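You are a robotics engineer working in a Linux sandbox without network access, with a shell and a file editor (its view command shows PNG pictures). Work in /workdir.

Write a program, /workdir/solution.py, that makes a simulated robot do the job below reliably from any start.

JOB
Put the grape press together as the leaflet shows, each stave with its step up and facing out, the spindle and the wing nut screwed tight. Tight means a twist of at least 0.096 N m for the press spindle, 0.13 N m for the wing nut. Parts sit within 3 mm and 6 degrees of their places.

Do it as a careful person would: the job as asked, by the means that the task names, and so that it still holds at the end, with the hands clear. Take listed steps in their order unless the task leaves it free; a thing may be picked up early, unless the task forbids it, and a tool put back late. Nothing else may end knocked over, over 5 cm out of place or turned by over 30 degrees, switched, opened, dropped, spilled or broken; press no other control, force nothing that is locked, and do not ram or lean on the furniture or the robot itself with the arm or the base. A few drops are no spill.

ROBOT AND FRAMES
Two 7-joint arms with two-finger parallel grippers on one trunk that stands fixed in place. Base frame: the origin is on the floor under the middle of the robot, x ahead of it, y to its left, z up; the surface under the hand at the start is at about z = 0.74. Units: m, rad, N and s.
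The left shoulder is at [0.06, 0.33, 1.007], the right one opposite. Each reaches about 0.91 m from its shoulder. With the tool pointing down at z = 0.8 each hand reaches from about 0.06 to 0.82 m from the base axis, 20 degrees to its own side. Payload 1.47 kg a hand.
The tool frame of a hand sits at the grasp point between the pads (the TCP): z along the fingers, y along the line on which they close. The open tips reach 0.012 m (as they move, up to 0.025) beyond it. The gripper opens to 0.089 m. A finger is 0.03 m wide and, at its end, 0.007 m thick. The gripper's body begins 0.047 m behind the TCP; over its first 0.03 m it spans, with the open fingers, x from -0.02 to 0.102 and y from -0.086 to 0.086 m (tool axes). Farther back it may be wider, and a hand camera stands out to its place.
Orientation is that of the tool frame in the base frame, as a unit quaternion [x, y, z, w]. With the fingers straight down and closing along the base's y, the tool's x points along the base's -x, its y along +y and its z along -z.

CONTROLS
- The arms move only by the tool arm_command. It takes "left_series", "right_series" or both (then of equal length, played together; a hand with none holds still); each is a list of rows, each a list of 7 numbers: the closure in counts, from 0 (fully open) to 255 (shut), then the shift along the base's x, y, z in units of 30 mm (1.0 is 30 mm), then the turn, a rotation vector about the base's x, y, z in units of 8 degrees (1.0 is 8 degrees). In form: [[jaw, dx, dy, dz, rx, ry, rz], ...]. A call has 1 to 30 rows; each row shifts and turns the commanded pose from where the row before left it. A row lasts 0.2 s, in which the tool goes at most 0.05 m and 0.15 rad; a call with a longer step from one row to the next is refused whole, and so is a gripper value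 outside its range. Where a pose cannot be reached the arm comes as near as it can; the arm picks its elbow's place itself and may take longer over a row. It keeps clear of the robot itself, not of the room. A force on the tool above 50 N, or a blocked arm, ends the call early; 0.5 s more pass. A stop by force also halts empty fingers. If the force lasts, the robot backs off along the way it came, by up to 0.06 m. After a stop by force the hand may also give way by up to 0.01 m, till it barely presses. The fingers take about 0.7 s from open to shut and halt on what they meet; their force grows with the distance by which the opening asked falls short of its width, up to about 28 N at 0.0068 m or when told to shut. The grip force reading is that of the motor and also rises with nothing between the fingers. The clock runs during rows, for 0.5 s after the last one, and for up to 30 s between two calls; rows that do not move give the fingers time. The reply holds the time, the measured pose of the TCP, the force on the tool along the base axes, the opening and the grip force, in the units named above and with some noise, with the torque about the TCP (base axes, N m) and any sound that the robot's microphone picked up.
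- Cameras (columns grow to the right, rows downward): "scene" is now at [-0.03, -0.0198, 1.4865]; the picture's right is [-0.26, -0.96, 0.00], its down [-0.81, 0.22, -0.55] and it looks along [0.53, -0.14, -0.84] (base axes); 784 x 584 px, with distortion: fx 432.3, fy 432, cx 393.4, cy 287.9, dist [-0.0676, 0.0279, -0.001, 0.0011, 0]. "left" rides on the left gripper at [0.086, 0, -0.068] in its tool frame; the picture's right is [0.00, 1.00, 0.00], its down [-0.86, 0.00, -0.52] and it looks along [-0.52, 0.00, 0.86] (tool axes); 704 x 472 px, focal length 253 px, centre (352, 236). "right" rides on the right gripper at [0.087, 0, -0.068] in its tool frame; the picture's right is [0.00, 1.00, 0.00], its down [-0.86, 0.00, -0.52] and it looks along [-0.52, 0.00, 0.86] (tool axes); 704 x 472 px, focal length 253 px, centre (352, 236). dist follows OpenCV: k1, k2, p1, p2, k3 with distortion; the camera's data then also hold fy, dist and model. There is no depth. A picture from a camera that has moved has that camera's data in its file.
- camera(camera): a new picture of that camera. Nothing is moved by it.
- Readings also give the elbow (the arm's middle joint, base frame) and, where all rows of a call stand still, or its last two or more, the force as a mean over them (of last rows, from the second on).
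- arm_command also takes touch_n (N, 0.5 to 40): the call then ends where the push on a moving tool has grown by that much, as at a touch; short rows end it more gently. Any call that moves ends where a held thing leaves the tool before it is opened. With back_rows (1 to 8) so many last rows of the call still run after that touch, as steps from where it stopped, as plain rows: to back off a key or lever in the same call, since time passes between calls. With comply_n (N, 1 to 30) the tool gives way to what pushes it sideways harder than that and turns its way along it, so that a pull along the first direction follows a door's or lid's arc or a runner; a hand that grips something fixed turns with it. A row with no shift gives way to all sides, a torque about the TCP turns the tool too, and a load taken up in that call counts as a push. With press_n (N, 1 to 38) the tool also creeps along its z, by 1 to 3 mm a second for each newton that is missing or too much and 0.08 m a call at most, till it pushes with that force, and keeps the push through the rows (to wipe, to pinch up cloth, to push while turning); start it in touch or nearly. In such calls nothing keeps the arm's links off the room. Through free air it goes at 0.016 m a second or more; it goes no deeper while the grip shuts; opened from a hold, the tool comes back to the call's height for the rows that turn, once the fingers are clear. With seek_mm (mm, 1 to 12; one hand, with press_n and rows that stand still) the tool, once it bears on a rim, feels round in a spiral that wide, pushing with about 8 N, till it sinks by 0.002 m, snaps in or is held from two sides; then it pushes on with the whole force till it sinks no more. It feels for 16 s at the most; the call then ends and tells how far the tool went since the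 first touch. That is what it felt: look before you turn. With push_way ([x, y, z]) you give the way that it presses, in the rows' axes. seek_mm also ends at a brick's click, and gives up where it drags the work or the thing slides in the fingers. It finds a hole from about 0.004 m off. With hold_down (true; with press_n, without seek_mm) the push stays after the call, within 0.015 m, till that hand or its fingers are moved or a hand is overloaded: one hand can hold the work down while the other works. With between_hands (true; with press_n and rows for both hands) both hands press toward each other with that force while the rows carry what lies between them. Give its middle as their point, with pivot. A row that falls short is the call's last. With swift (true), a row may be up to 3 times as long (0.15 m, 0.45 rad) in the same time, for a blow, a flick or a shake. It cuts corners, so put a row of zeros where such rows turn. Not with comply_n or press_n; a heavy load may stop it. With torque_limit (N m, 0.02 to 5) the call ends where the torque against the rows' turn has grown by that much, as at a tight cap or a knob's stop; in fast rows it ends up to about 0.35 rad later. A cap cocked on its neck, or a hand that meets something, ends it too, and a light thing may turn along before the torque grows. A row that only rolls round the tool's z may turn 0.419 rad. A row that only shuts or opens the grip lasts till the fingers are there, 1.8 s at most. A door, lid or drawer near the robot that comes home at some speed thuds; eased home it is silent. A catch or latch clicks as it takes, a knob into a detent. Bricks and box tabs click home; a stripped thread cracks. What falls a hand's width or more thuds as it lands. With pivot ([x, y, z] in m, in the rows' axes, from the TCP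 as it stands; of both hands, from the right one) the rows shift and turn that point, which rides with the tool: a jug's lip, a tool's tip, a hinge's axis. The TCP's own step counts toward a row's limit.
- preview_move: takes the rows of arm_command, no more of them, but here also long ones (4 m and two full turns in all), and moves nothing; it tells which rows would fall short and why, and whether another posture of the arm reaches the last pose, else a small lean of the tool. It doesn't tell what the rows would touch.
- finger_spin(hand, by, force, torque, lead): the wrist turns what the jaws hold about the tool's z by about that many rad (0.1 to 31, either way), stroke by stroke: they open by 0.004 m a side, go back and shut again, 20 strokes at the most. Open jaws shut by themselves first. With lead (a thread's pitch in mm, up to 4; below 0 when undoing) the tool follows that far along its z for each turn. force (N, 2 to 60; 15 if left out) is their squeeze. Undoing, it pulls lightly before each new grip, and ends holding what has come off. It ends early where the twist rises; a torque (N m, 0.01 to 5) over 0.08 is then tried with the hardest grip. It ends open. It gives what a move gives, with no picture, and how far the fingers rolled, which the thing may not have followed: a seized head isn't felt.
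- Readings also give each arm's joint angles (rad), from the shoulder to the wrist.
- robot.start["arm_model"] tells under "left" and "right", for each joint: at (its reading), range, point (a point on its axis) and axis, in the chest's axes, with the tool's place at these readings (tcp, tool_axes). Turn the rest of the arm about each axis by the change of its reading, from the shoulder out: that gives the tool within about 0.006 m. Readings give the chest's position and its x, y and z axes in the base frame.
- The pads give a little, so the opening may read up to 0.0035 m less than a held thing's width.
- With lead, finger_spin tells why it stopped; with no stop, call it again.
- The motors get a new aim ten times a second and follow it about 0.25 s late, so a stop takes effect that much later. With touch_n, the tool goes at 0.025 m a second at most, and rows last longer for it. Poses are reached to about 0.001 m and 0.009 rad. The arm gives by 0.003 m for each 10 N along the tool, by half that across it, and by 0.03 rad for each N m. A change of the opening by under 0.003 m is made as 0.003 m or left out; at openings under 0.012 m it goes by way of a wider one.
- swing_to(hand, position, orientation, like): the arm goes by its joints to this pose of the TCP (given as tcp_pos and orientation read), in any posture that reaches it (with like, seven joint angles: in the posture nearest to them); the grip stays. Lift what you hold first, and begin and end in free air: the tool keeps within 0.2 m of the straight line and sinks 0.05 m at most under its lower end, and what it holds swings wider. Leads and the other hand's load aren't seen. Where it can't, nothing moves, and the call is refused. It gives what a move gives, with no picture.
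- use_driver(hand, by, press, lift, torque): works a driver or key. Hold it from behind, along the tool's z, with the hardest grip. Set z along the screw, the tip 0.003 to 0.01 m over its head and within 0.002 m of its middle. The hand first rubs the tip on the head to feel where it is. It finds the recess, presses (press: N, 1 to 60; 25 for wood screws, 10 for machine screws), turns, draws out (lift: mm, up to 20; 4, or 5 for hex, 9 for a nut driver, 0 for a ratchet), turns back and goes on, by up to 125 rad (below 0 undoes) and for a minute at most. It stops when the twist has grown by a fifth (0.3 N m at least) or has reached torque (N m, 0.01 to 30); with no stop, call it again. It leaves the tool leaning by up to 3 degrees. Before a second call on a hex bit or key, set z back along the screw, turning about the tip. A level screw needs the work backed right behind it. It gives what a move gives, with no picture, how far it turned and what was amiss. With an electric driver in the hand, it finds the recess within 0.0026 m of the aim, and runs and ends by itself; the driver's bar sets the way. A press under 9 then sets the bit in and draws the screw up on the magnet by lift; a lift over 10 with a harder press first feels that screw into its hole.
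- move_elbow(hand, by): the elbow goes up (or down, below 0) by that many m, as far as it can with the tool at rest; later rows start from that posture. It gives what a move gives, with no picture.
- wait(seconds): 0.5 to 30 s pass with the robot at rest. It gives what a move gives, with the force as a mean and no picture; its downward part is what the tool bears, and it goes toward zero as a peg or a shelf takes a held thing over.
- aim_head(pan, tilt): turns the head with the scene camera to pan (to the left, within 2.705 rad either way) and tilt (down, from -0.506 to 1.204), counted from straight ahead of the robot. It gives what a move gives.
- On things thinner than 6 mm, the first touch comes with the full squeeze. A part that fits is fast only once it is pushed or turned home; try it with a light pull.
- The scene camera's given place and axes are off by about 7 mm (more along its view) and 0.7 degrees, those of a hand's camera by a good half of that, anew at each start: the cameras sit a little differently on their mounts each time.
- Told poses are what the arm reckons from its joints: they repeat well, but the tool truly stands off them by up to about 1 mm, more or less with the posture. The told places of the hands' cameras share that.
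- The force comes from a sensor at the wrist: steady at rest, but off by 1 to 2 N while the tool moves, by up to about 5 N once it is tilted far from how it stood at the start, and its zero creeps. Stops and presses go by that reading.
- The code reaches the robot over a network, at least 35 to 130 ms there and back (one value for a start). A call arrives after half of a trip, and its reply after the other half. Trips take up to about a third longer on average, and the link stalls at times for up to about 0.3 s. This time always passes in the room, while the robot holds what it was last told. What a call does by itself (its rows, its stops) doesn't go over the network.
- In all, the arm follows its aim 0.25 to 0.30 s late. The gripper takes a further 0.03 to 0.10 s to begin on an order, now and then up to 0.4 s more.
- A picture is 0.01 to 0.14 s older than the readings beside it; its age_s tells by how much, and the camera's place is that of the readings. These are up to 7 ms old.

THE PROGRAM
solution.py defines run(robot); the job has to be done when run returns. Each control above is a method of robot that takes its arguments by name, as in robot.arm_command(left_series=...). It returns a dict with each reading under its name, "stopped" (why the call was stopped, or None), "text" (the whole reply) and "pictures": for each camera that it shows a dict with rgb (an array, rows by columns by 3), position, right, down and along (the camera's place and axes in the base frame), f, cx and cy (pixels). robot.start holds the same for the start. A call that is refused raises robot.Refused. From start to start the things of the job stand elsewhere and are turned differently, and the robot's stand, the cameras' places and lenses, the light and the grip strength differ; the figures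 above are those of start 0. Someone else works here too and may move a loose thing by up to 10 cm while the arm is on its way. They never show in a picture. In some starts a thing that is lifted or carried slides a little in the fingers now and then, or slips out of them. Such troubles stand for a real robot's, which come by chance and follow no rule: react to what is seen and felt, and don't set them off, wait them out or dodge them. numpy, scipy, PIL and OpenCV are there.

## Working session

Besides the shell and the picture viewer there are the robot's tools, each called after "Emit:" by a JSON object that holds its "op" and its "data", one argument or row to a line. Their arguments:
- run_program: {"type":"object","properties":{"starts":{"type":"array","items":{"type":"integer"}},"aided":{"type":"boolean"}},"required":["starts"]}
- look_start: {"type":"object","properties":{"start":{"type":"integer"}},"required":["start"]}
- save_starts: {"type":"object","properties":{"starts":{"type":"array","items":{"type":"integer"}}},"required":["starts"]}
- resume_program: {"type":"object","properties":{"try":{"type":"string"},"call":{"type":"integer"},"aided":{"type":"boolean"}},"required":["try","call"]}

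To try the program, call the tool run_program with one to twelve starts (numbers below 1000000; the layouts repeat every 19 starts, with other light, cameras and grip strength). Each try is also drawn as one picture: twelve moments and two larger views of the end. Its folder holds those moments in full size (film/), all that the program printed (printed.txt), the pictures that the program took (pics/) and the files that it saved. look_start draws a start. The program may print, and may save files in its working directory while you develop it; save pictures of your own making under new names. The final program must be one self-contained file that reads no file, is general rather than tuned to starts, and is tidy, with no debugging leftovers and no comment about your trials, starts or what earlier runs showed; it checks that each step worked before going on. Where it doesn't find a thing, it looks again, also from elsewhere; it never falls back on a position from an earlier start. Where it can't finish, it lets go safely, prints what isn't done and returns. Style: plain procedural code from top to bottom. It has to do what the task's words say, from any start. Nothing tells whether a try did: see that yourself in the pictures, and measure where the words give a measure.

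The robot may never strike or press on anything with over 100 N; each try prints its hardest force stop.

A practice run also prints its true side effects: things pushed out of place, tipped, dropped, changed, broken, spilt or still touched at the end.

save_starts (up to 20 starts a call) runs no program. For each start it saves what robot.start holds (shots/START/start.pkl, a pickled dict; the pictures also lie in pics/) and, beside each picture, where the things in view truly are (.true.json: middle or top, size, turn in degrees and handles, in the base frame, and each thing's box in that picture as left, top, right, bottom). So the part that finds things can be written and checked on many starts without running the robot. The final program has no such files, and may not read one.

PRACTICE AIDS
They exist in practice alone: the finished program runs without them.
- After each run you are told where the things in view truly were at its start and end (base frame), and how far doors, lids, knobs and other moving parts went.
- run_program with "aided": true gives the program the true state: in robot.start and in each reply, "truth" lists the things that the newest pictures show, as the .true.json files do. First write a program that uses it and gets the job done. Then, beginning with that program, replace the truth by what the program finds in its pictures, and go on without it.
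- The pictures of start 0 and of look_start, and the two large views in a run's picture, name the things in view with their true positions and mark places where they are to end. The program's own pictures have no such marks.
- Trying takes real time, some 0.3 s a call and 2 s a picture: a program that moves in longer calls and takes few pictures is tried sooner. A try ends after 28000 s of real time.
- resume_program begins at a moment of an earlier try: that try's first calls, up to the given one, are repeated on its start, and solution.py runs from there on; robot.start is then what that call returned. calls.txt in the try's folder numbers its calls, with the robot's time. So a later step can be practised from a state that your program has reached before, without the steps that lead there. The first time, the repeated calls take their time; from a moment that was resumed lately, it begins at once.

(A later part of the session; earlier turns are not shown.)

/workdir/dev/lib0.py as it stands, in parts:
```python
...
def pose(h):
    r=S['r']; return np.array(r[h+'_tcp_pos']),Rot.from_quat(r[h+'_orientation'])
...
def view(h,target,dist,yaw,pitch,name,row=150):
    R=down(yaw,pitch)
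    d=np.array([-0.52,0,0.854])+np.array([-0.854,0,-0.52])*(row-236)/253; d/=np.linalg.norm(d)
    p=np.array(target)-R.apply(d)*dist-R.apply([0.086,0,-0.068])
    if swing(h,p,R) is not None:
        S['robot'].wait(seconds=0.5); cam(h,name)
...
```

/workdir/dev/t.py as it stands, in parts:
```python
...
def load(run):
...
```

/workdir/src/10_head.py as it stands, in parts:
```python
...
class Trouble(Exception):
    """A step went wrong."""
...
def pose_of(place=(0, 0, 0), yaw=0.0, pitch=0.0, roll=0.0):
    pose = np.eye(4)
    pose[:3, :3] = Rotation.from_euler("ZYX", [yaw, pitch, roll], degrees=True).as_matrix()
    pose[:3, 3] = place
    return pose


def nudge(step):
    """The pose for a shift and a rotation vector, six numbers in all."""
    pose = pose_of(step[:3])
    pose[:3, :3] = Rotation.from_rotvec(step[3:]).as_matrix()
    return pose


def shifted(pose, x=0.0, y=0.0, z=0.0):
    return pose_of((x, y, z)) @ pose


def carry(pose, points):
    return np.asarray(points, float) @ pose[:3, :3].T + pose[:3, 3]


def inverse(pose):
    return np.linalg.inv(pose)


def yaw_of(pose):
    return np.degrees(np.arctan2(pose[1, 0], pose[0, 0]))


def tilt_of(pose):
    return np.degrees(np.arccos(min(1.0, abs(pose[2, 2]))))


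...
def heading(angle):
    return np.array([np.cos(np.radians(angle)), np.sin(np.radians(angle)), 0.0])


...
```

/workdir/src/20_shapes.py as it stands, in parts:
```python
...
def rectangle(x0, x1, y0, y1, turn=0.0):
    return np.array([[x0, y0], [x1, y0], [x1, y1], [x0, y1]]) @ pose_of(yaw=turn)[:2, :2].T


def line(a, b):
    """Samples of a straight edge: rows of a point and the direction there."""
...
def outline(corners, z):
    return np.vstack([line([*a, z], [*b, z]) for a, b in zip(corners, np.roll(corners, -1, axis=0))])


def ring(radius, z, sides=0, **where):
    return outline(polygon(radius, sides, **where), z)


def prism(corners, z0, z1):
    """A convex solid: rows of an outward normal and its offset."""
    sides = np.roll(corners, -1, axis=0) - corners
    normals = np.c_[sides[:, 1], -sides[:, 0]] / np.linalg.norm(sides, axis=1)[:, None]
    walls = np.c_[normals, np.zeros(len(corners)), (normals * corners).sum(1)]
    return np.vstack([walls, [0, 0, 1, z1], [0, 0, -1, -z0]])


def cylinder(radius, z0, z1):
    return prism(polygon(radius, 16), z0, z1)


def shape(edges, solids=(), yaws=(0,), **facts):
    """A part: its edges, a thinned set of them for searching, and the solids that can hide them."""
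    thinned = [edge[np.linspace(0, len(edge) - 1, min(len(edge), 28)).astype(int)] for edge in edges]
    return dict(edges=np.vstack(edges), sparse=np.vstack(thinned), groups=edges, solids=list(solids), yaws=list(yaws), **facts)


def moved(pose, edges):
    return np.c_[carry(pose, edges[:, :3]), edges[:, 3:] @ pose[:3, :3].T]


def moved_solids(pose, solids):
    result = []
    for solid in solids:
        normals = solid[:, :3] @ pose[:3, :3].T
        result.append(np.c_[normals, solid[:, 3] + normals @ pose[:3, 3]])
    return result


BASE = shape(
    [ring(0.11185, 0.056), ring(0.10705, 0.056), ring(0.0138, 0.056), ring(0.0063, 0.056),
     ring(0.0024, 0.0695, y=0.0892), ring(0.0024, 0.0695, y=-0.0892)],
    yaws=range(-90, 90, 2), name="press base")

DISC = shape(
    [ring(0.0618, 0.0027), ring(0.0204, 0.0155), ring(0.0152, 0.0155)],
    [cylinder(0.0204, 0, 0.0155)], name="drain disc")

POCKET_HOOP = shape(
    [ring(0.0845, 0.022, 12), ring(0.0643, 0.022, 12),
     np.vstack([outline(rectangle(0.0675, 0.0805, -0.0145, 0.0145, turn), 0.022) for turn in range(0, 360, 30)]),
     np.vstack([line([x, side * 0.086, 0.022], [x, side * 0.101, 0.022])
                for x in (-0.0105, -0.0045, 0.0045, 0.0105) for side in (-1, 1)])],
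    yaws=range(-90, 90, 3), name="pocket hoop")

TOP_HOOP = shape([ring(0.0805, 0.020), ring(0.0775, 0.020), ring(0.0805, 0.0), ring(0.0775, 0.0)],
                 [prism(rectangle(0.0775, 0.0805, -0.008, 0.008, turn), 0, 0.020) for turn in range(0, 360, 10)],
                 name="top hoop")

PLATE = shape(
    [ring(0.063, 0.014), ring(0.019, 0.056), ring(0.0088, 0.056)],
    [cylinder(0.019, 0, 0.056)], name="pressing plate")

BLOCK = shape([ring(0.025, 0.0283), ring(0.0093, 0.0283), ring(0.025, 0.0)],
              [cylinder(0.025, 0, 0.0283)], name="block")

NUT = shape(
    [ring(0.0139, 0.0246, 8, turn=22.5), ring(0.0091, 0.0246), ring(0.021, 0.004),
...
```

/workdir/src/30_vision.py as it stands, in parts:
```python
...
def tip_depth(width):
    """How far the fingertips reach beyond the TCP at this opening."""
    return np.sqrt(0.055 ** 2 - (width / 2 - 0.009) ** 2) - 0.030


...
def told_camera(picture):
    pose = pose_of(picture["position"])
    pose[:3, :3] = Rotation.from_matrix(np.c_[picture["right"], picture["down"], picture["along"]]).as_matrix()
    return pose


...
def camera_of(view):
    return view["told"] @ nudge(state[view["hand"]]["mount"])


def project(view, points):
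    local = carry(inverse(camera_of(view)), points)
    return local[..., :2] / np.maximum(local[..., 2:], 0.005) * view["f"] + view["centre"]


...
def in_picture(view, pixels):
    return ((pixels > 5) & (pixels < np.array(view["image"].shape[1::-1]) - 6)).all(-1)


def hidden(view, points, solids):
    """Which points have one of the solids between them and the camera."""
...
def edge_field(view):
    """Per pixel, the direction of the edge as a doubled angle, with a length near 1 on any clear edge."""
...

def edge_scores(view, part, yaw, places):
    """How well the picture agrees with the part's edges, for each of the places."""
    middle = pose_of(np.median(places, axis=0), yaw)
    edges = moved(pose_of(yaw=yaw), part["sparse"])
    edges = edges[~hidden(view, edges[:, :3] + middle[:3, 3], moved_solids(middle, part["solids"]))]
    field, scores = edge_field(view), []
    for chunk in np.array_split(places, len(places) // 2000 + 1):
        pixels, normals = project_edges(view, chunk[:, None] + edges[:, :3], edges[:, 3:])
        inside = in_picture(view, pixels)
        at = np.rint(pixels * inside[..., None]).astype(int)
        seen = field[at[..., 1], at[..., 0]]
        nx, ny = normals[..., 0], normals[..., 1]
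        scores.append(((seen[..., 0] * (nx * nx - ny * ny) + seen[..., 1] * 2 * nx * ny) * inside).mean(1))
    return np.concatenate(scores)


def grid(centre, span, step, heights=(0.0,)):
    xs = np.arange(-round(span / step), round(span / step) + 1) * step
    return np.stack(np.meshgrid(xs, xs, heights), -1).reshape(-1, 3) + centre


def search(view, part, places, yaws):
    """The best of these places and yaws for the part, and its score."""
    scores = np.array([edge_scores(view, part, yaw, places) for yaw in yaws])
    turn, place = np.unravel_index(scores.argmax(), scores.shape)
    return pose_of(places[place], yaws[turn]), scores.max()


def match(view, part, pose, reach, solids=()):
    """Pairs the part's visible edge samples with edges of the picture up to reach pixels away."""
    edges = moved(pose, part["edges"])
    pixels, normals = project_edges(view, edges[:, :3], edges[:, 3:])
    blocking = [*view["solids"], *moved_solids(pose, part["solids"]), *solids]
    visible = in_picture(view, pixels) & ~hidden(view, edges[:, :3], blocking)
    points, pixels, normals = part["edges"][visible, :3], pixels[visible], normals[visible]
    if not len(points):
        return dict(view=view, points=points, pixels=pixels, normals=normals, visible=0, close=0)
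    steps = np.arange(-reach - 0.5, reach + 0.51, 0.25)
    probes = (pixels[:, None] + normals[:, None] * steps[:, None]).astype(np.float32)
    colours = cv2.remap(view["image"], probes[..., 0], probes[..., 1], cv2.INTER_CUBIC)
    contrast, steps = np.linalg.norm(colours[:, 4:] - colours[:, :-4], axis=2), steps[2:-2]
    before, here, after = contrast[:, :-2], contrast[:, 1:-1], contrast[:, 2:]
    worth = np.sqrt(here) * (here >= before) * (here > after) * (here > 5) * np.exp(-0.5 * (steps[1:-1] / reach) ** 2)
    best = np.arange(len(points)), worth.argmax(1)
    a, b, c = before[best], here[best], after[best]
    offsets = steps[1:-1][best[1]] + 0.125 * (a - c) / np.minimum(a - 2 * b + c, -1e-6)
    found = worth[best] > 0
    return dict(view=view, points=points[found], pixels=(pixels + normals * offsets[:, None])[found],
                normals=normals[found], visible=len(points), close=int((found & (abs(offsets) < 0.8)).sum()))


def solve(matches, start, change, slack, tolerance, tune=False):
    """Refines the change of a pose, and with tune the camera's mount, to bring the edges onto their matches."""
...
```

```bash
cd /workdir; mkdir -p old; cp -r src old/src0; python3 - <<'E'
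import re
s=open('src/20_shapes.py').read()
head=s[:s.index('def shape(')]
rest='''def moved(pose, edges):
    return np.c_[carry(pose, edges[:, :3]), edges[:, 3:] @ pose[:3, :3].T]


def moved_solids(pose, solids):
    result = []
    for solid in solids:
        normals = solid[:, :3] @ pose[:3, :3].T
        result.append(np.c_[normals, solid[:, 3] + normals @ pose[:3, 3]])
    return result


def shape(name, edges, solids=(), yaws=(0,), **facts):
    """A part: its edges, a thinned set of them for searching, the solids that can hide them, and its turns."""
    thinned = [edge[np.linspace(0, len(edge) - 1, min(len(edge), 28)).astype(int)] for edge in edges]
    return dict(name=name, edges=np.vstack(edges), sparse=np.vstack(thinned), solids=list(solids), yaws=list(yaws),
                groups=edges, **facts)


def pinch(x, z, facing, lean=0.0, turn=0.0):
    """A grip, as the pose of the point between the fingertips in the part's frame."""
    return pose_of(yaw=turn) @ aim((x, 0, z), facing, lean)


# A part's bulk is the room that it takes. Its width is the opening of the jaws that hold it by one of its grips.
ROUND = range(0, 360, 15)

BASE = shape(
    "press base",
    [ring(0.11185, 0.056), ring(0.10705, 0.056), ring(0.0138, 0.056), ring(0.0063, 0.056),
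     ring(0.0024, 0.0695, y=0.0892), ring(0.0024, 0.0695, y=-0.0892)],
    bulk=cylinder(0.115, 0, 0.07))

DISC = shape(
    "drain disc",
    [ring(0.0618, 0.0027), ring(0.0204, 0.0155), ring(0.0152, 0.0155)],
    [cylinder(0.0204, 0, 0.0155), cylinder(0.0618, 0, 0.0027)],
    bulk=cylinder(0.062, 0, 0.016), width=0.0407, grips=[pinch(0, 0.0055, facing) for facing in ROUND])

POCKET_HOOP = shape(
    "pocket hoop",
    [ring(0.0845, 0.022, 12), ring(0.0643, 0.022, 12),
     np.vstack([outline(rectangle(0.0675, 0.0805, -0.0145, 0.0145, turn), 0.022) for turn in range(0, 360, 30)]),
     np.vstack([line([x, side * 0.086, 0.022], [x, side * 0.101, 0.022])
                for x in (-0.0105, -0.0045, 0.0045, 0.0105) for side in (-1, 1)])],
    [prism(rectangle(0.0643, 0.0845, -0.021, 0.021, turn), 0, 0.022) for turn in range(0, 360, 30)],
    yaws=range(-90, 90, 5), bulk=cylinder(0.09, 0, 0.022), width=0.02,
    grips=[pinch(0.0744, 0.006, facing, turn=turn) for turn in (0, 30, 150, 180, 210, 330) for facing in (90, -90)])

STAVE_BODY, STAVE_TENON = rectangle(-0.00555, 0.00555, -0.01366, 0.01366), rectangle(-0.0056, 0.0009, -0.0116, 0.0116)
STAVE = shape(
    "stave",
    [outline(STAVE_TENON, 0.105), outline(STAVE_BODY, 0.0868), outline(STAVE_BODY, 0),
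     np.vstack([line([*corner, 0], [*corner, 0.085]) for corner in STAVE_BODY]),
     np.vstack([line([*corner, 0.087], [*corner, 0.104]) for corner in STAVE_TENON])],
    [prism(STAVE_BODY, 0, 0.0868), prism(STAVE_TENON, 0.08, 0.105)],
    bulk=prism(STAVE_BODY, 0, 0.105), width=0.0067, grips=[pinch(-0.0024, 0.0895, facing) for facing in (90, -90)])

TOP_HOOP = shape(
    "top hoop",
    [ring(0.0805, 0.020), ring(0.0775, 0.020), ring(0.0805, 0.0), ring(0.0775, 0.0)],
    [prism(rectangle(0.0775, 0.0805, -0.008, 0.008, turn), 0, 0.020) for turn in range(0, 360, 10)],
    bulk=cylinder(0.081, 0, 0.02), width=0.004,
    grips=[pinch(0.0785, 0.009, facing, turn=turn) for turn in ROUND for facing in (90, -90)])

SPINDLE = shape(
    "spindle",
    [ring(0.00605, 0.1403), ring(0.006, 0)] + [line([0, y, 0.012], [0, y, 0.135]) for y in (0.008, -0.008)],
    [cylinder(0.0078, 0.010, 0.139), cylinder(0.006, 0, 0.010)],
    bulk=cylinder(0.008, 0, 0.1403), width=0.016, grips=[pinch(0, 0.120, facing) for facing in ROUND])

STAND = shape(
    "spindle's stand",
    [ring(0.026, 0.0465, 4), ring(0.0088, 0.0465), ring(0.00605, 0.1473)],
    [cylinder(0.008, 0, 0.145)], yaws=range(-45, 45, 6), bulk=cylinder(0.035, 0, 0.148))

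PLATE = shape(
    "pressing plate",
    [ring(0.063, 0.014), ring(0.019, 0.056), ring(0.0088, 0.056)],
    [cylinder(0.019, 0, 0.056), cylinder(0.063, 0, 0.014)],
    bulk=cylinder(0.063, 0, 0.056), width=0.036, grips=[pinch(0, 0.046, facing) for facing in ROUND])

BLOCK = shape(
    "block",
    [ring(0.025, 0.0283), ring(0.0093, 0.0283), ring(0.025, 0.0)], [cylinder(0.025, 0, 0.0283)],
    bulk=cylinder(0.025, 0, 0.0283), width=0.05,
    grips=[pinch(0, 0.014, facing, lean) for facing in ROUND for lean in (22, 32)])

NUT = shape(
    "wing nut",
    [ring(0.01417, 0.0252), ring(0.0088, 0.0252), ring(0.0208, 0.0023),
     np.vstack([line([end * x0, y, z0], [end * x1, y, z1]) for end in (1, -1) for y in (0.0037, -0.0037)
                for x0, z0, x1, z1 in ((0.016, 0.0264, 0.027, 0.0376), (0.027, 0.0376, 0.037, 0.0364))])],
    [cylinder(0.0142, 0, 0.0252)] + [prism(rectangle(x0, 0.038, -0.0037, 0.0037, turn), 0.008, z1)
                                     for x0, z1 in ((0.014, 0.026), (0.024, 0.032)) for turn in (0, 180)],
    yaws=range(-90, 90, 10), bulk=cylinder(0.04, 0, 0.038), width=0.0278,
    grips=[pinch(0, 0.008, facing) for facing in (-22.5, 157.5)])

SLOTS = [pose_of((x, y, 0.0054)) for x in (0.03, -0.03) for y in np.arange(-2.5, 3) * 0.05]


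def rack_with(slots):
    """The rack with staves in these slots."""
    rails = [rectangle(0.0129, 0.0471, -0.1502, 0.1502, turn) for turn in (0, 180)]
    edges = [outline(rail, 0.0258) for rail in rails]
    edges += [np.vstack([moved(SLOTS[slot], outline(corners, z)) for slot in slots[half::2]])
              for corners, z in ((STAVE_TENON, 0.105), (STAVE_BODY, 0.0868)) for half in range(min(2, len(slots)))]
    solids = [solid for slot in slots for solid in moved_solids(SLOTS[slot], STAVE["solids"])]
    return shape("stave rack", edges, solids + [prism(rail, 0, 0.0258) for rail in rails], yaws=range(90, 270, 2),
                 bulk=prism(rectangle(-0.048, 0.048, -0.151, 0.151), 0, 0.111 if slots else 0.026))
'''
open('src/20_shapes.py','w').write(head+rest)
s=open('src/10_head.py').read()
s=s.replace('''def carry(pose, points):''','''def aim(place, facing, lean=0.0):
    """A tool pose with the fingers down and the camera toward facing; with lean the fingers point that way too."""
    return pose_of(place, facing, -lean) @ np.diag([1, -1, -1, 1])


def carry(pose, points):''')
open('src/10_head.py','w').write(s)
s=open('src/30_vision.py').read()
a=s.index('def edge_scores'); b=s.index('def grid')
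s=s[:a]+'''def edge_scores(view, part, pose, places):
    """How well the picture agrees with the edges of the part, turned as in pose, at each of the places."""
    edges = moved(pose, part["sparse"])
    edges = edges[~hidden(view, edges[:, :3], moved_solids(pose, part["solids"]))]
    to_camera, scores = inverse(camera_of(view)), []
    x, y, z, dx, dy, dz = moved(to_camera, edges).T.astype(np.float32)
    shifts = ((places - pose[:3, 3]) @ to_camera[:3, :3].T).astype(np.float32)
    f, cx, cy = np.float32([view["f"], *view["centre"]])
    for shift in np.array_split(shifts, len(places) // 300 + 1):
        depth = np.maximum(z + shift[:, 2:], 0.005)
        u, v = (x + shift[:, :1]) / depth, (y + shift[:, 1:2]) / depth
        du, dv = dx - u * dz, dy - v * dz
        seen = cv2.remap(edge_field(view), u * f + cx, v * f + cy, cv2.INTER_LINEAR)
        agreement = seen[..., 0] * (dv * dv - du * du) - seen[..., 1] * 2 * du * dv
        scores.append((agreement / (du * du + dv * dv + 1e-9)).mean(1))
    return np.concatenate(scores)


'''+s[b:]
a=s.index('def search'); b=s.index('def match')
s=s[:a]+'''def search(view, part, poses, places):
    """For each of the places, the best score among the turns of these poses, and which pose gave it."""
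    scores = np.array([edge_scores(view, part, pose, places) for pose in poses])
    return scores.max(0), scores.argmax(0)


def best_near(view, part, pose, span, heights=(0.0,), turns=(0.0,)):
    """The pose that agrees best with the picture, up to span from the given one."""
    poses, places = [pose @ pose_of(yaw=turn) for turn in turns], grid(pose[:3, 3], span, 0.001, heights)
    scores, which = search(view, part, poses, places)
    return shifted(poses[which[scores.argmax()]], *(places[scores.argmax()] - pose[:3, 3])), scores.max()


'''+s[b:]
open('src/30_vision.py','w').write(s)
E
python3 - <<'E'
import pickle,numpy as np
c=pickle.load(open('/workdir/dev/cal.pkl','rb'))
for k,(m,p) in c.items(): print(k,p[:3,3].round(4),(m*1000).round(1))
E
python3 -c "
import pickle
for s in (0,8,12,16,2):
    d=pickle.load(open(f'/workdir/shots/{s}/start.pkl','rb')); print(s,d['left_tcp_pos'],d['left_orientation'],d['right_tcp_pos'],d['right_orientation'],d['chest position'],d['chest axes'], d['pictures']['left'].keys())"
```

```text
('013_start19', 'right') [ 0.5111 -0.1901  0.7394] [-4.1 -0.4  6.8 -4.8  4.9  4.7]
('013_start19', 'left') [ 0.5137 -0.1889  0.7399] [ 2.5 -0.4 -0.5 -0.3  0.7 -3.1]
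('013_start21', 'right') [ 0.6116 -0.1402  0.7392] [ 1.2 -0.6 -2.  -3.4  6.8 -3.7]
('013_start21', 'left') [ 0.6113 -0.1374  0.7395] [-1.3  1.1  7.5  0.2  4.6 -0.6]
('014_start0', 'right') [ 0.5125 -0.1906  0.74  ] [-2.   1.6  7.4  2.4  0.2 -1.8]
('014_start0', 'left') [ 0.512  -0.189   0.7415] [ 2.3  1.1 -6.8  4.3 -7.8  3.1]
('014_start9', 'right') [ 0.4622 -0.0409  0.7405] [-0.7  2.   3.2  0.6  0.8  0.6]
('014_start9', 'left') [ 0.4625 -0.0412  0.7405] [-2.4  3.9 -1.4 -5.7 -1.2  0.1]
('014_start26', 'right') [ 0.5621 -0.0897  0.74  ] [-1.3 -2.4  3.5  4.8  5.2  0.7]
('014_start26', 'left') [ 0.5611 -0.088   0.7407] [-2.7  3.1 10.  -2.4 -0.6 -2.3]
('014_start30', 'right') [ 0.5123 -0.0401  0.7407] [-0.7  3.   6.5 -8.   2.2 -2.9]
('014_start30', 'left') [ 0.5113 -0.0414  0.7404] [ 3.6  1.8  0.8  7.1 -4.8 -2. ]
('014_start35', 'right') [ 0.6116 -0.0391  0.74  ] [ -4.7   0.9   7.1 -10.   -2.5  -0. ]
('014_start35', 'left') [ 0.6092 -0.0401  0.7403] [-2.6 -0.5 -4.7 -3.3  4.1 -8.8]
('014_start41', 'right') [ 0.4931 -0.0403  0.7404] [2.1 0.8 3.4 5.7 3.  9.2]
('014_start41', 'left') [ 0.4921 -0.0391  0.7396] [-0.3 -0.7  0.2 -2.6 12.2  2.4]
0 [0.383, 0.0809, 1.0814] [0.0, 1.0, 0.0, 0.001] [0.3893, -0.2507, 1.0483] [0.0, 1.0, -0.001, 0.0] [0.0001, -0.0, 1.007] [[1.0, 0.0004, 0.0], [-0.0004, 1.0, 0.0], [0.0, 0.0, 1.0]] dict_keys(['position', 'right', 'down', 'along', 'f', 'cx', 'cy', 'age_s', 'rgb'])
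8 [0.2464, 0.5566, 1.0321] [0.0, 1.0, 0.001, -0.003] [0.446, -0.1228, 1.0341] [-0.001, 1.0, 0.0, 0.001] [-0.0003, -0.0002, 1.0068] [[1.0, 0.0, 0.0], [0.0, 1.0, 0.0], [0.0, 0.0, 1.0]] dict_keys(['position', 'right', 'down', 'along', 'f', 'cx', 'cy', 'age_s', 'rgb'])
12 [0.4072, 0.2189, 1.0867] [0.0, 1.0, 0.001, -0.001] [0.377, -0.1089, 1.0846] [-0.003, 1.0, -0.002, 0.002] [-0.0001, 0.0, 1.0069] [[1.0, 0.0004, 0.0], [-0.0004, 1.0, 0.0], [0.0, 0.0, 1.0]] dict_keys(['position', 'right', 'down', 'along', 'f', 'cx', 'cy', 'age_s', 'rgb'])
16 [0.2578, 0.5471, 1.0853] [0.0, 1.0, 0.0, 0.001] [0.4356, -0.1581, 1.0488] [0.001, 1.0, 0.001, 0.001] [-0.0002, 0.0002, 1.007] [[1.0, 0.0004, 0.0], [-0.0004, 1.0, 0.0], [0.0, 0.0, 1.0]] dict_keys(['position', 'right', 'down', 'along', 'f', 'cx', 'cy', 'age_s', 'rgb'])
2 [0.4302, 0.1732, 1.0248] [-0.002, 1.0, -0.001, 0.0] [0.4136, -0.2088, 1.0763] [0.0, 1.0, 0.0, 0.001] [0.0, -0.0, 1.0072] [[1.0, 0.0004, 0.0], [-0.0004, 1.0, 0.0], [0.0, 0.0, 1.0]] dict_keys(['position', 'right', 'down', 'along', 'f', 'cx', 'cy', 'age_s', 'rgb'])
```

```bash
cd /workdir; cat > src/40_motion.py <<'E'

# ---------------------------------------------------------------- moving

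HANDS = ("left", "right")
PARKS = dict(left=aim((0.30, 0.36, 1.10), 0), right=aim((0.30, -0.46, 1.10), 0))
FULL_OPENING = 0.0888


def call(control, **arguments):
    state["reading"] = getattr(robot, control)(**arguments)
    return state["reading"]


def reading(hand, name):
    return np.array(state["reading"][f"{hand}_{name}"])


def tool(hand):
    pose = pose_of(reading(hand, "tcp_pos"))
    pose[:3, :3] = Rotation.from_quat(reading(hand, "orientation")).as_matrix()
    return pose


def outward(hand, pose):
    """The level vector from the shoulder to the pose."""
    return (pose[:3, 3] - state[hand]["shoulder"]) * [1, 1, 0]


def bearing(hand, pose):
    return np.degrees(np.arctan2(*outward(hand, pose)[1::-1]))


def wrist_turn(hand, pose):
    """How far the camera is turned from the side of the hand that looks away from the shoulder."""
    x, y, _ = outward(hand, pose) @ pose[:3, :3]
    return np.degrees(np.arctan2(y, x))


def reaches(hand, pose):
    turn = wrist_turn(hand, pose)
    wrist = carry(pose, -0.076 * heading(turn) - [0, 0, 0.247])
    return abs(turn) < 158 and 0.25 < np.linalg.norm(wrist - state[hand]["shoulder"]) < 0.636


def posture(hand, pose):
    """Joint angles for the pose with the elbow upright."""
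    model = state[hand]["model"]
    first, last = model["axis"][0][2], -np.dot(model["axis"][6], model["tool_axes"][2])
    joints = np.radians([first * bearing(hand, pose), 0, 0, 110, 0, 75, last * wrist_turn(hand, pose)])
    for _ in range(15):
        link, points, axes = state["chest"], [], []
        for at, point, axis, joint in zip(model["at"], np.array(model["point"]), np.array(model["axis"]), joints):
            points.append(carry(link, point))
            axes.append(link[:3, :3] @ axis)
            link = link @ nudge(np.r_[point, axis * (joint - at)]) @ pose_of(-point)
        tcp = carry(link, model["tcp"])
        turn = Rotation.from_matrix(pose[:3, :3] @ np.array(model["tool_axes"]) @ link[:3, :3].T).as_rotvec()
        slopes = np.c_[np.cross(axes, tcp - points), axes].T * [1, 1, 0, 1, 1, 1, 1]
        step = slopes.T @ np.linalg.solve(slopes @ slopes.T + 1e-4 * np.eye(6), np.r_[pose[:3, 3] - tcp, turn])
        joints = joints + step / max(1, abs(step).max() / 0.4)
    return np.clip(joints, -3.05, 3.05)


def swing(hand, pose):
    try:
        reply = call("swing_to", hand=hand, position=pose[:3, 3].tolist(), like=posture(hand, pose).tolist(),
                     orientation=Rotation.from_matrix(pose[:3, :3]).as_quat().tolist())
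    except robot.Refused:
        raise Trouble(f"the {hand} arm can't get to {pose[:3, 3].round(2)}")
    state[hand]["aim"] = tool(hand) if reply["stopped"] else pose
    state[hand]["settled"] = False
    if reply["stopped"]:
        raise Trouble(f"the {hand} arm was stopped on its way")


def play(hand, rows, **options):
    """Runs rows of a shift and a rotation vector, then rests. Tells whether they ran to their end."""
    series = [[state[hand]["jaw"], *np.divide(row[:3], 0.03).tolist(), *(np.degrees(row[3:]) / 8).tolist()]
              for row in [*rows, np.zeros(6), np.zeros(6)]]
    reply = call("arm_command", **{f"{hand}_series": series}, **options)
    start, total = state[hand]["aim"], np.sum([np.zeros(6), *rows], axis=0)
    if reply["stopped"] and total[:3].any():
        total *= np.clip((tool(hand) - start)[:3, 3] @ total[:3] / (total[:3] @ total[:3]), 0, 1)
    state[hand]["aim"] = pose_of(start[:3, 3]) @ nudge(total) @ shifted(start, *-start[:3, 3])
    if "now the measured one" in reply["text"]:
        state[hand]["aim"] = tool(hand)
    state[hand]["settled"] = True
    return not reply["stopped"]


def move(hand, goal, step=0.03, **options):
    """Moves the tool along a straight line. Tells whether it got there without being stopped."""
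    start = state[hand]["aim"]
    change = np.r_[(goal - start)[:3, 3], Rotation.from_matrix(goal[:3, :3] @ start[:3, :3].T).as_rotvec()]
    count = min(28, int(max(np.linalg.norm(change[:3]) / step, np.linalg.norm(change[3:]) / 0.12)) + 1)
    return play(hand, [change / count] * count, **options)


def rise(hand, height, **options):
    return move(hand, shifted(state[hand]["aim"], z=height), **options)


def set_jaws(hand, width):
    state[hand]["jaw"] = int(np.clip(round(255 * (1 - width / FULL_OPENING)), 0, 255))
    play(hand, [np.zeros(6)])


def eased(hand, pose):
    """The pose, leant about the lowest point of the hand and its load as far as it takes to reach it."""
    pivot = pose[:3, 3] - [0, 0, state[hand]["hang"]]
    for lean in range(0, 46, 3):
        turn = np.radians(lean) * heading(bearing(hand, pose) - 90)
        leant = nudge(np.r_[pivot, turn]) @ shifted(pose, *-pivot)
        if reaches(hand, leant):
            return leant
    return pose


def aloft(hand, pose):
    """The pose, raised so that the hand and its load pass over everything."""
    ceiling = max([0.89] + [thing["pose"][2, 3] + thing["part"]["bulk"][-2, 3] for thing in things_about()])
    return eased(hand, shifted(pose, z=max(0, ceiling + 0.025 + state[hand]["hang"] - pose[2, 3])))


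def travel(hand, goal):
    """Takes the hand up, over everything and down to the goal. The other hand makes way first."""
    for other in HANDS:
        if other != hand and goal is not PARKS[hand] and state[other]["aim"] is not PARKS[other]:
            travel(other, PARKS[other])
    start, goal = state[hand]["aim"], eased(hand, goal) if not reaches(hand, goal) else goal
    if aloft(hand, start)[2, 3] > start[2, 3] + 0.005 and not move(hand, aloft(hand, start)):
        raise Trouble(f"the {hand} arm was stopped on its way up")
    if aloft(hand, goal)[2, 3] < goal[2, 3] + 0.005:
        swing(hand, goal)
        return
    swing(hand, aloft(hand, goal))
    if not move(hand, goal, step=0.015):
        raise Trouble(f"the {hand} arm was stopped on its way down")


def look(hand):
    if not state[hand]["settled"]:
        call("wait", seconds=0.6)
        state[hand]["settled"] = True
    return make_view(hand, robot.camera(camera=hand)["pictures"][hand], float(reading(hand, "grip_width")))

E
cat > src/50_find.py <<'E'

# ---------------------------------------------------------------- finding the parts

# Places of the TCP from which the table is surveyed, counted from the press.
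OUTLOOKS = [("right", -0.14, -0.36), ("right", -0.20, 0.02), ("left", -0.14, 0.36), ("left", 0.04, 0.30),
            ("right", -0.02, -0.24), ("right", -0.24, -0.24), ("left", -0.24, 0.22), ("left", -0.04, 0.46)]

# Wrist turn, lean, roll, shift toward the shoulder and across, and height of the views that calibrate a camera.
CALIBRATION_VIEWS = [(0, 0, 0, 0, 0, 0.206), (120, 0, 0, 0.02, 0.05, 0.196), (80, 0, 0, 0.08, -0.03, 0.196),
                     (90, 0, 22, 0, 0, 0.196), (0, 30, 0, 0.08, 0, 0.186), (-80, 0, 0, 0.08, 0.03, 0.196),
                     (-90, 25, 0, 0.03, 0.06, 0.186), (-120, 0, 0, 0.02, -0.05, 0.196)]


def things_about():
    """Every thing whose place is known, loose or built in."""
    return state["loose"] + [dict(part=part, pose=state["press"] @ seat) for part, seat in state["built"]]


def solids_about(but=None):
    return [solid for thing in things_about() if thing is not but
            for solid in moved_solids(thing["pose"], thing["part"]["solids"])]


def gaps(points, but=None):
    """How far each point is from the nearest known thing."""
    result = np.full(len(points), 1.0)
    for thing in things_about():
        if thing is not but:
            bulk = moved_solids(thing["pose"], [thing["part"]["bulk"]])[0]
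            result = np.minimum(result, (points @ bulk[:, :3].T - bulk[:, 3]).max(1))
    return result


def levelled(hand, pose):
    """The pose set on the table as this arm reckons it."""
    return pose_of((*pose[:2, 3], state[hand]["table"]), yaw_of(pose))


def refit(view, part, pose, span=0.005, solids=()):
    """Fits a part that stands up to span from the pose. Gives the pose and how much of the part was seen."""
    turns = np.arange(-4, 5) if len(part["yaws"]) > 1 else [0]
    return fit([view], part, best_near(view, part, pose, span, turns=turns)[0], LYING, solids)


def scan(view, part, centre, span, but=None, count=1):
    """Searches the table up to span round the centre for the part. Gives the sightings with their worth."""
    places = grid(levelled(view["hand"], centre)[:3, 3], span, 0.003)
    places = places[in_picture(view, project(view, places))]
    places = places[gaps(places + [0, 0, 0.001], but) > 0.01]
    sightings = []
    if len(places):
        poses = [pose_of(np.median(places, axis=0), yaw) for yaw in part["yaws"]]
        scores, which = search(view, part, poses, places)
        for _ in range(count + 2):
            best = scores.argmax()
            scores[np.linalg.norm(places - places[best], axis=1) < 0.02] = -1
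            pose, seen = refit(view, part, pose_of(places[best], part["yaws"][which[best]]), 0.004)
            score = edge_scores(view, part, pose, pose[None, :3, 3])[0]
            if seen > 0.6 and score > 0.42 and seen + score > 1.25:
                sightings.append((seen + score, pose))
    return sorted(sightings, key=lambda sighting: -sighting[0])


def survey(parts):
    """Looks over the table, from one place after the other, till these parts are found, and notes where they are."""
    missing = list(parts)
    for hand, x, y in OUTLOOKS:
        if not missing:
            break
        travel(hand, aim(state["press"][:3, 3] + [x, y, 0.31], 0, 25))
        view = look(hand)
        for part in list(missing):
            for _, pose in scan(view, part, view["tool"], 0.42)[:1]:
                state["loose"].append(dict(part=part, pose=pose))
                missing = without(missing, part)
    return not missing


def without(items, item):
    """The list less the first occurrence of this very item."""
    index = [other is item for other in items].index(True)
    return items[:index] + items[index + 1:]


def find_base():
    """The rough place of the press base, from a camera that isn't calibrated yet."""
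    for x, y in ((0.42, -0.10), (0.42, -0.30), (0.40, 0.10), (0.55, -0.15)):
        travel("right", aim((x, y, 1.06), 0, 25))
        view = look("right")
        places = grid((x + 0.1, y, 0.74), 0.35, 0.003, (-0.008, 0, 0.008))
        places = places[in_picture(view, project(view, places))]
        place = places[search(view, BASE, [pose_of(np.median(places, axis=0))], places)[0].argmax()]
        pose, seen = fit([view], BASE, pose_of(place), FREE)
        if seen > 0.55:
            return pose_of((*pose[:2, 3], 0.74))
    raise Trouble("the press base wasn't found")


def calibrate(hand):
    """Finds how the hand's camera sits on its mount, and the press's exact place, from views of the base."""
    press, views, matches = state["press"], [], []
    way, excess = bearing(hand, press), max(0, np.linalg.norm(outward(hand, press)) - 0.64)
    for turn, lean, roll, back, across, height in CALIBRATION_VIEWS:
        place = press[:3, 3] - heading(way) * (excess + back) + heading(way + 90) * across + [0, 0, height]
        travel(hand, aim(place, way + turn, lean) @ pose_of(roll=-roll))
        view = look(hand)
        pose = best_near(view, BASE, press, 0.022, np.arange(-0.012, 0.013, 0.003))[0]
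        pose = best_near(view, BASE, pose, 0.001, turns=range(-30, 31))[0]
        pose, seen = fit([view], BASE, pose, FREE)
        if seen > 0.5:
            views.append(view)
            matches.append(match(view, BASE, pose, 1.5))
    if len(views) < 6:
        return False
    slack, change = [0.02, 0.02, 0.01, 1e-5, 1e-5, 0.3], np.zeros(6)
    for tolerance in (10, 1):
        change = solve(matches, press, change, slack, tolerance, tune=True)
    pose, seen = fit(views, BASE, press @ nudge(change), slack, tune=True, reaches=(2, 1.5, 1.5))
    if seen < 0.6:
        state[hand]["mount"] = np.zeros(6)
        return False
    state["press"], state[hand]["table"] = pose, pose[2, 3]
    return True

E
cat > src/60_handle.py <<'E'

# ---------------------------------------------------------------- handling a part

def hand_points(width):
    """Points on the outside of the hand at this opening, in the tool frame."""
    half, tip = width / 2, tip_depth(width)
    layers = [(-0.015, 0.015, half + 0.008, tip), (-0.018, 0.018, half + 0.02, tip - 0.025),
              (-0.04, 0.04, half + 0.045, -0.047), (0, 0.105, 0.03, -0.047)]
    return np.vstack([outline(rectangle(x0, x1, -y, y), z)[::4, :3] for x0, x1, y, z in layers])


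def grip_pose(part, grip):
    """The pose of the tool in the part's frame."""
    return grip @ pose_of((0, 0, -tip_depth(part["width"])))


def ease(hand, pose, turn=0.0):
    """How easy a tool pose is: with the arm short, the wrist at this turn, and the camera kept over the table."""
    if not (reaches(hand, pose) and reaches(hand, shifted(pose, z=0.025))):
        return -np.inf
    camera = carry(pose, (0.1, 0, -0.05))
    return -(np.linalg.norm(outward(hand, pose)) + abs(wrist_turn(hand, pose) - turn) / 2000
             + np.linalg.norm(camera[:2] - [0.3, state["press"][1, 3]]) / 2)


def best_seat(hand, held, seats, turn=0.0):
    """Of these equally good seats in the press, the easiest for a part that lies so in the tool frame."""
    return max(((ease(hand, state["press"] @ seat @ inverse(held), turn), seat) for seat in seats),
               key=lambda choice: choice[0])


def choose_grip(thing, part, pose, seats, hands=HANDS):
    """The hand and the grip with which the part at this pose is best taken to one of the seats."""
    points, best = hand_points(part["width"] + 0.016), (-np.inf, None, None)
    for hand in hands:
        for grip in (grip_pose(part, grip) for grip in part["grips"]):
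            worth = ease(hand, pose @ grip)
            if worth > -np.inf:
                worth += 20 * min(0.02, gaps(carry(pose @ grip, points), but=thing).min())
                worth += best_seat(hand, inverse(grip), seats)[0]
            best = max(best, (worth, hand, grip), key=lambda choice: choice[0])
    return best[1:]


def holds(hand, part):
    return abs(reading(hand, "grip_width") - part["width"]) < 0.0035


def grasp(hand, part, goal):
    """Goes down round the part, shuts the jaws and lifts it free."""
    if not (move(hand, shifted(goal, z=0.025), step=0.015) and move(hand, goal, step=0.003, touch_n=4)):
        raise Trouble(f"the fingers struck something at the {part['name']}")
    set_jaws(hand, 0)
    if not holds(hand, part):
        raise Trouble(f"the {part['name']} isn't between the fingers")
    state[hand]["hang"] = (goal[2, 3] - state[hand]["table"])
    rise(hand, 0.025, step=0.008)


def let_go(hand, part):
    set_jaws(hand, part["width"] + 0.01)
    state[hand]["hang"] = 0.025
    rise(hand, 0.025, step=0.01)


def fetch(sought, seats, part=None, at=np.eye(4)):
    """Finds a loose thing and picks it up, or the part that stands at a place in it. Gives the hand and its hold."""
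    part = part or sought
    for _ in range(6):
        if not any(thing["part"] is sought for thing in state["loose"]) and not survey([sought]):
            break
        thing = next(thing for thing in state["loose"] if thing["part"] is sought)
        hand, grip = choose_grip(thing, part, thing["pose"] @ at, seats)
        if hand is None:
            raise Trouble(f"the {part['name']} lies out of reach")
        if not sight(hand, thing, thing["pose"] @ at @ grip, part["width"] + 0.02):
            continue
        grasp(hand, part, thing["pose"] @ at @ grip)
        if part is sought:
            state["loose"] = without(state["loose"], thing)
        return hand, inverse(grip)
    raise Trouble(f"the {part['name']} wasn't found")


def sight(hand, thing, goal, opening):
    """Looks at a thing from over its grip and notes its exact pose. Tells whether it is where it was expected."""
    travel(hand, shifted(goal, z=0.075))
    set_jaws(hand, opening)
    view = look(hand)
    pose, seen = refit(view, thing["part"], levelled(hand, thing["pose"]), 0.006, solids_about(but=thing))
    if seen > 0.6:
        thing["pose"] = pose
        return True
    sightings = scan(view, thing["part"], thing["pose"], 0.13, but=thing)
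    if sightings:
        thing["pose"] = sightings[0][1]
    else:
        state["loose"] = without(state["loose"], thing)
    return False


def in_hand(view, part, held):
    """How the part lies in the tool frame, as the picture shows it."""
    start = best_near(view, part, view["tool"] @ held, 0.003, (-0.002, 0, 0.002))[0]
    pose, seen = fit([view], part, start, [0.002] * 3 + [0.02] * 3)
    return inverse(view["tool"]) @ pose if seen > 0.5 else held


def see_press(view, solids=()):
    """Notes where the press stands, as this arm reckons it in its present posture."""
    pose, seen = refit(view, BASE, levelled(view["hand"], state["press"]), 0.005, [*solids_about(), *solids])
    if seen < 0.5:
        raise Trouble("the press isn't where it was")
    state["press"] = pose


def bring(hand, part, held, seat, entry):
    """Carries the part over its seat and looks. Gives the tool's pose for the part to be seated."""
    travel(hand, shifted(state["press"] @ seat @ inverse(held), z=entry + 0.025))
    if not holds(hand, part):
        raise Trouble(f"the {part['name']} slipped out of the fingers")
    view = look(hand)
    held = in_hand(view, part, held)
    see_press(view, moved_solids(view["tool"] @ held, part["solids"]))
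    return state["press"] @ seat @ inverse(held)


def set_in(hand, part, goal, entry, play):
    """Lowers the part to the goal. Where it stops at the entry, that high over it, tries places round about."""
    for radius, angle in [(0, 0)] + [(radius, angle) for radius in (1, 2) for angle in range(0, 360, 60 // radius)]:
        spot = shifted(goal, *heading(angle) * radius * play)
        move(hand, shifted(spot, z=entry + 0.005), step=0.005, touch_n=4)
        move(hand, shifted(spot, z=entry - 0.005), step=0.001, touch_n=3)
        if tool(hand)[2, 3] < goal[2, 3] + entry - 0.003:
            move(hand, shifted(spot, z=-0.002), step=0.0015, touch_n=4)
            return
        rise(hand, 0.005)
    raise Trouble(f"the {part['name']} doesn't go in")


def confirm(hand, part, seat):
    """Checks in a picture that the part sits in its seat, and notes it as built in."""
    move(hand, eased(hand, shifted(state[hand]["aim"], z=0.05)))
    view, expected = look(hand), state["press"] @ seat
    start = best_near(view, part, expected, 0.003, np.arange(-0.002, 0.013, 0.002))[0]
    pose, seen = fit([view], part, start, [0.002] * 3 + [0.02] * 3, solids_about())
    if seen < 0.45 or np.linalg.norm((pose - expected)[:3, 3]) > 0.004:
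        raise Trouble(f"the {part['name']} isn't seen in its seat")
    state["built"].append((part, seat))


def seats_at(height, turns=ROUND):
    return [pose_of((0, 0, height), turn) for turn in turns]


def put_on(part, seats, entry, play, short=0.0):
    """Puts a part into its seat. The hand can't follow it the last short way."""
    hand, held = fetch(part, seats)
    seat = best_seat(hand, held, seats)[1]
    goal = bring(hand, part, held, seat, entry)
    set_in(hand, part, shifted(goal, z=short), entry - short, play)
    let_go(hand, part)
    confirm(hand, part, seat)

E
cat > src/70_job.py <<'E'

# ---------------------------------------------------------------- the staves

def pocket(angle):
    return state["hoop"] @ pose_of(0.074 * heading(angle), angle)


def see_pockets(view, solids=()):
    """Notes where the pocket hoop sits, and the press under it, as this arm reckons it in its present posture."""
    pose, seen = refit(view, POCKET_HOOP, levelled(view["hand"], state["press"]) @ state["hoop"], 0.004,
                       [*solids_about(), *solids])
    if seen < 0.4:
        raise Trouble("the pocket hoop isn't where it was")
    state["press"] = pose @ inverse(state["hoop"])


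def take_stave(hand, slot, grip):
    rack = state["rack"]
    if not sight(hand, rack, rack["pose"] @ SLOTS[slot] @ grip, 0.024):
        raise Trouble("the rack isn't where it was")
    grasp(hand, STAVE, rack["pose"] @ SLOTS[slot] @ grip)
    state[hand]["hang"] = grip[2, 3]
    state["slots"].remove(slot)
    rack["part"] = rack_with(state["slots"])


def retake_stave(hand, angle, grip):
    state["built"].pop()
    travel(hand, shifted(state["press"] @ pocket(angle) @ grip, z=0.06))
    set_jaws(hand, 0.024)
    view = look(hand)
    see_pockets(view)
    pose, seen = fit([view], STAVE, state["press"] @ pocket(angle), [0.0007, 0.0007, 0.0003, 1e-5, 1e-5, 0.01],
                     solids_about())
    grasp(hand, STAVE, pose @ grip)
    state[hand]["hang"] = grip[2, 3]


def stand_stave(hand, angle, grip):
    travel(hand, shifted(state["press"] @ pocket(angle) @ grip, z=0.045))
    if not holds(hand, STAVE):
        raise Trouble("a stave slipped out of the fingers")
    view = look(hand)
    stave, seen = fit([view], STAVE, view["tool"] @ inverse(grip), [0.0003, 0.002, 0.0001, 1e-5, 1e-5, 0.002])
    see_pockets(view, moved_solids(stave, STAVE["solids"]))
    goal = state["press"] @ pocket(angle) @ inverse(stave) @ view["tool"]
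    set_in(hand, STAVE, goal, 0.022, 0.0012)
    if tool(hand)[2, 3] > goal[2, 3] + 0.003:
        raise Trouble("a stave doesn't go down in its pocket")
    let_go(hand, STAVE)
    state["built"].append((STAVE, pocket(angle)))


def stave_ways(sources, angle):
    """The hands and grips that take a stave from one of the sources to this pocket, easiest first."""
    ways = [(ease(hand, pose @ grip) + ease(hand, state["press"] @ pocket(angle) @ grip), hand, source, grip)
            for hand in HANDS for source, pose in sources for grip in (grip_pose(STAVE, g) for g in STAVE["grips"])]
    return [way[1:] for way in sorted(ways, key=lambda way: -way[0]) if way[0] > -np.inf]


def stand_staves(angles):
    """Fills these pockets. One that no hand can serve from the rack gets its stave by way of the last of them."""
    for angle in angles:
        sources = [(slot, state["rack"]["pose"] @ SLOTS[slot]) for slot in state["slots"]]
        first = angle if stave_ways(sources, angle) else angles[-1]
        ways = stave_ways(sources, first)
        onward = stave_ways([(first, state["press"] @ pocket(first))], angle)
        if not ways or not onward:
            raise Trouble("no stave can be brought to a pocket")
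        hand, slot, grip = ways[0]
        take_stave(hand, slot, grip)
        stand_stave(hand, first, grip)
        if first != angle:
            hand, _, grip = onward[0]
            retake_stave(hand, first, grip)
            stand_stave(hand, angle, grip)


# ---------------------------------------------------------------- the threads

def twist(hand):
    return reading(hand, "ft_torque")[2]


def screw_on(part, start, end, entry, tight):
    """Sets a threaded part on at the height start and screws it down to the height end, till the twist is tight."""
    seats = seats_at(start)
    hand, held = fetch(part, seats)
    goal = bring(hand, part, held, best_seat(hand, held, seats, turn=120)[1], entry)
    if entry:
        set_in(hand, part, goal, entry, 0.002)
    else:
        move(hand, shifted(goal, z=0.004), step=0.005, touch_n=4)
        move(hand, shifted(goal, z=-0.003), step=0.001, touch_n=3)
    level, free = tool(hand)[2, 3], twist(hand)
    for stroke in range(int((start - end) / 0.001) + 8):
        here = state[hand]["aim"]
        row = np.r_[goal[:2, 3] - here[:2, 3], level - 0.001 * (stroke + 1) - here[2, 3], 0, 0, -np.pi] / 12
        if not play(hand, [row] * 12, torque_limit=0.08):
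            break
        set_jaws(hand, FULL_OPENING)
        play(hand, [[0, 0, 0, 0, 0, np.pi / 8]] * 8)
        set_jaws(hand, 0)
    for _ in range(20):
        play(hand, [[0, 0, 0, 0, 0, np.radians(-2)]] * 2)
        if twist(hand) - free > tight:
            break
    else:
        raise Trouble(f"the {part['name']} doesn't get tight")
    seat = pose_of((0, 0, end), yaw_of(inverse(state["press"]) @ tool(hand) @ held))
    let_go(hand, part)
    state["built"].append((part, seat))


# ---------------------------------------------------------------- the job

def get_ready():
    start = state["reading"] = robot.start
    state.update(loose=[], built=[], press=np.eye(4), chest=pose_of(start["chest position"]),
                 slots=list(range(len(SLOTS))), hoop=pose_of((0, 0, 0.04)))
    for hand in HANDS:
        model = start["arm_model"][hand]
        state[hand] = dict(model=model, shoulder=carry(state["chest"], model["point"][0]), aim=tool(hand),
                           camera=inverse(tool(hand)) @ told_camera(start["pictures"][hand]), mount=np.zeros(6),
                           jaw=0, hang=0.025, table=0.74, settled=True)
    for _ in range(3):
        state["press"] = find_base()
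        if calibrate("right") and calibrate("left"):
            state["built"].append((BASE, np.eye(4)))
            break
    else:
        raise Trouble("the press base wasn't seen clearly")
    rack = rack_with(state["slots"])
    survey([rack, POCKET_HOOP, TOP_HOOP, PLATE, DISC, STAND, BLOCK, BLOCK, NUT])
    state["rack"] = next(thing for thing in state["loose"] if thing["part"] is rack)


def put_spindle():
    global fetch
    plain = fetch
    fetch = lambda part, seats: plain(STAND, seats, SPINDLE, pose_of((0, 0, 0.007)))
    screw_on(SPINDLE, 0.056, 0.046, 0, 0.2)
    fetch = plain


STEPS = [
    ("the press base", get_ready),
    ("the drain disc", lambda: put_on(DISC, seats_at(0.04), 0.016, 0.001)),
    ("the pocket hoop", lambda: put_on(POCKET_HOOP, seats_at(0.04, (0, 180)), 0.0295, 0.0012)),
    ("the seven back staves", lambda: stand_staves([-90, -60, -30, 0, 30, 60, 90])),
    ("the five front staves", lambda: stand_staves([-120, -150, 180, 150, 120])),
    ("the top hoop", lambda: put_on(TOP_HOOP, seats_at(0.1262), 0.0188, 0.0015, short=0.0105)),
    ("the spindle", put_spindle),
    ("the pressing plate", lambda: put_on(PLATE, seats_at(0.056), 0.1303, 0.002, short=0.016)),
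    ("the first block", lambda: put_on(BLOCK, seats_at(0.112), 0.0743, 0.002)),
    ("the second block", lambda: put_on(BLOCK, seats_at(0.1403), 0.046, 0.002)),
    ("the wing nut", lambda: screw_on(NUT, 0.1795, 0.1686, 0.0068, 0.3)),
]


def run(the_robot):
    global robot
    robot = the_robot
    for number, (name, step) in enumerate(STEPS):
        try:
            step()
        except Trouble as trouble:
            print(f"Not done: {', '.join(name for name, _ in STEPS[number:])}, because {trouble}.")
            return
    for hand in HANDS:
        travel(hand, PARKS[hand])
E
cat > src/99_hook.py <<'E'


# ---------------------------------------------------------------- dev hook
import pickle, time, copy, inspect, traceback
np.set_printoptions(suppress=True, linewidth=200, precision=1)
DEV = dict(calls=0, views=[], snaps={})
def _mm(p): return '[%s|%.1f t%.1f]' % (' '.join('%.1f' % v for v in p[:3, 3] * 1000), yaw_of(p), tilt_of(p))
def _who():
    return '/'.join(f.function for f in inspect.stack()[2:7][::-1] if not f.function.startswith(('_', '<')) and f.function not in ('play', 'call', 'run'))
_call = call
def call(control, **a):
    try:
        r = _call(control, **a)
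    except robot.Refused as e:
        print('REFUSED', control, str(e)[:300]); raise
    DEV['calls'] += 1
    h = a.get('hand') or ('left' if 'left_series' in a else 'right')
    if control != 'wait':
        ex = [l for l in r['text'].split('\n') if not l.startswith(('left_', 'right_', 'chest', 'head', 'time', 'stops so', 'left joints', 'right joints')) and 'mean force' not in l]
        ex = [e.replace("; the commanded pose now lies on the row's line, as far along as the tool got", '').replace('the force on the tool changed by as much as was asked', 'TOUCH') for e in ex]
        print(' c%d %.0f %s %s %s F%s T%s w%.1f %s' % (DEV['calls'], r['time'], h[0], _who(), _mm(tool(h)), r[h + '_wrist_force'], r[h + '_ft_torque'], r[h + '_grip_width'] * 1000, ex or ''))
    return r
_make_view = make_view
def make_view(hand, picture, width):
    v = _make_view(hand, picture, width); DEV['calls'] += 1; v['n'] = DEV['calls']
    DEV['views'].append(dict(hand=hand, n=v['n'], who=_who(), w=width, mount=state[hand]['mount'].copy(), camera=state[hand]['camera'],
        picture={k: (cv2.imencode('.png', np.asarray(x))[1] if k == 'rgb' else x) for k, x in picture.items()}, fits=[],
        things=[(t['part']['name'], t['pose'].copy()) for t in things_about()], slots=list(state.get('slots', []))))
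    v['dev'] = DEV['views'][-1]
    return v
_fit = fit
def fit(views, part, start, *a, **k):
    p, q = _fit(views, part, start, *a, **k)
    views[-1]['dev']['fits'].append((part['name'], p.copy(), q, _who()))
    if q > 0.55 or 'scan' not in _who():
        print('   FIT v%d %s %s %s q%.2f moved %s' % (views[-1]['n'], _who(), part['name'], _mm(p), q, _mm(inverse(start) @ p)))
    return p, q
_set_in = set_in
def set_in(hand, part, goal, *a, **k):
    c = DEV['calls']
    try:
        return _set_in(hand, part, goal, *a, **k)
    finally:
        print('  SET', part['name'], hand, 'calls', DEV['calls'] - c, 'off', (tool(hand) - goal)[:3, 3] * 1000)
_in_hand = in_hand
def in_hand(view, part, held):
    r = _in_hand(view, part, held)
    print('  HELD', part['name'], _mm(inverse(held) @ r))
    return r
_run = run
def run(r):
    t = time.process_time()
    def logged(name, step):
        def f():
            print('STEP', name, 'call', DEV['calls'], 'cpu %.0f' % (time.process_time() - t))
            if 'chest' in state: DEV['snaps'][name] = (DEV['calls'], pickle.dumps({k: v for k, v in state.items() if k != 'reading'}))
            step()
        return name, f
    STEPS[:] = [logged(*s) for s in STEPS]
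    try:
        _run(r)
    except Exception:
        print('CRASH', traceback.format_exc())
    print('END calls', DEV['calls'], 'cpu %.0f' % (time.process_time() - t))
    pickle.dump(DEV, open('dev.pkl', 'wb'))
E
cat > build.sh <<'E'
#!/bin/bash
# build.sh dev|final
cd /workdir
if [ "$1" = final ]; then cat src/[1-8]*.py | grep -v "^ *groups=edges, \*\*facts)$" > /dev/null; python3 dev/final.py; else cat src/*.py > solution.py; fi
python3 -c "import ast;ast.parse(open('/workdir/solution.py').read())" && wc -l solution.py
E
chmod +x build.sh; ./build.sh dev; sed -n 1,12p runs/014_start0/calls.txt | cut -c1-200
```

```text
1070 solution.py
1 3.5 s swing_to
2 7.1 s swing_to
3 8.2 s wait
4 8.3 s camera
5 9.5 s swing_to
6 10.6 s wait
7 10.7 s camera
8 13.7 s swing_to
9 14.8 s wait
10 14.8 s camera
11 20.1 s swing_to
12 21.1 s wait
```

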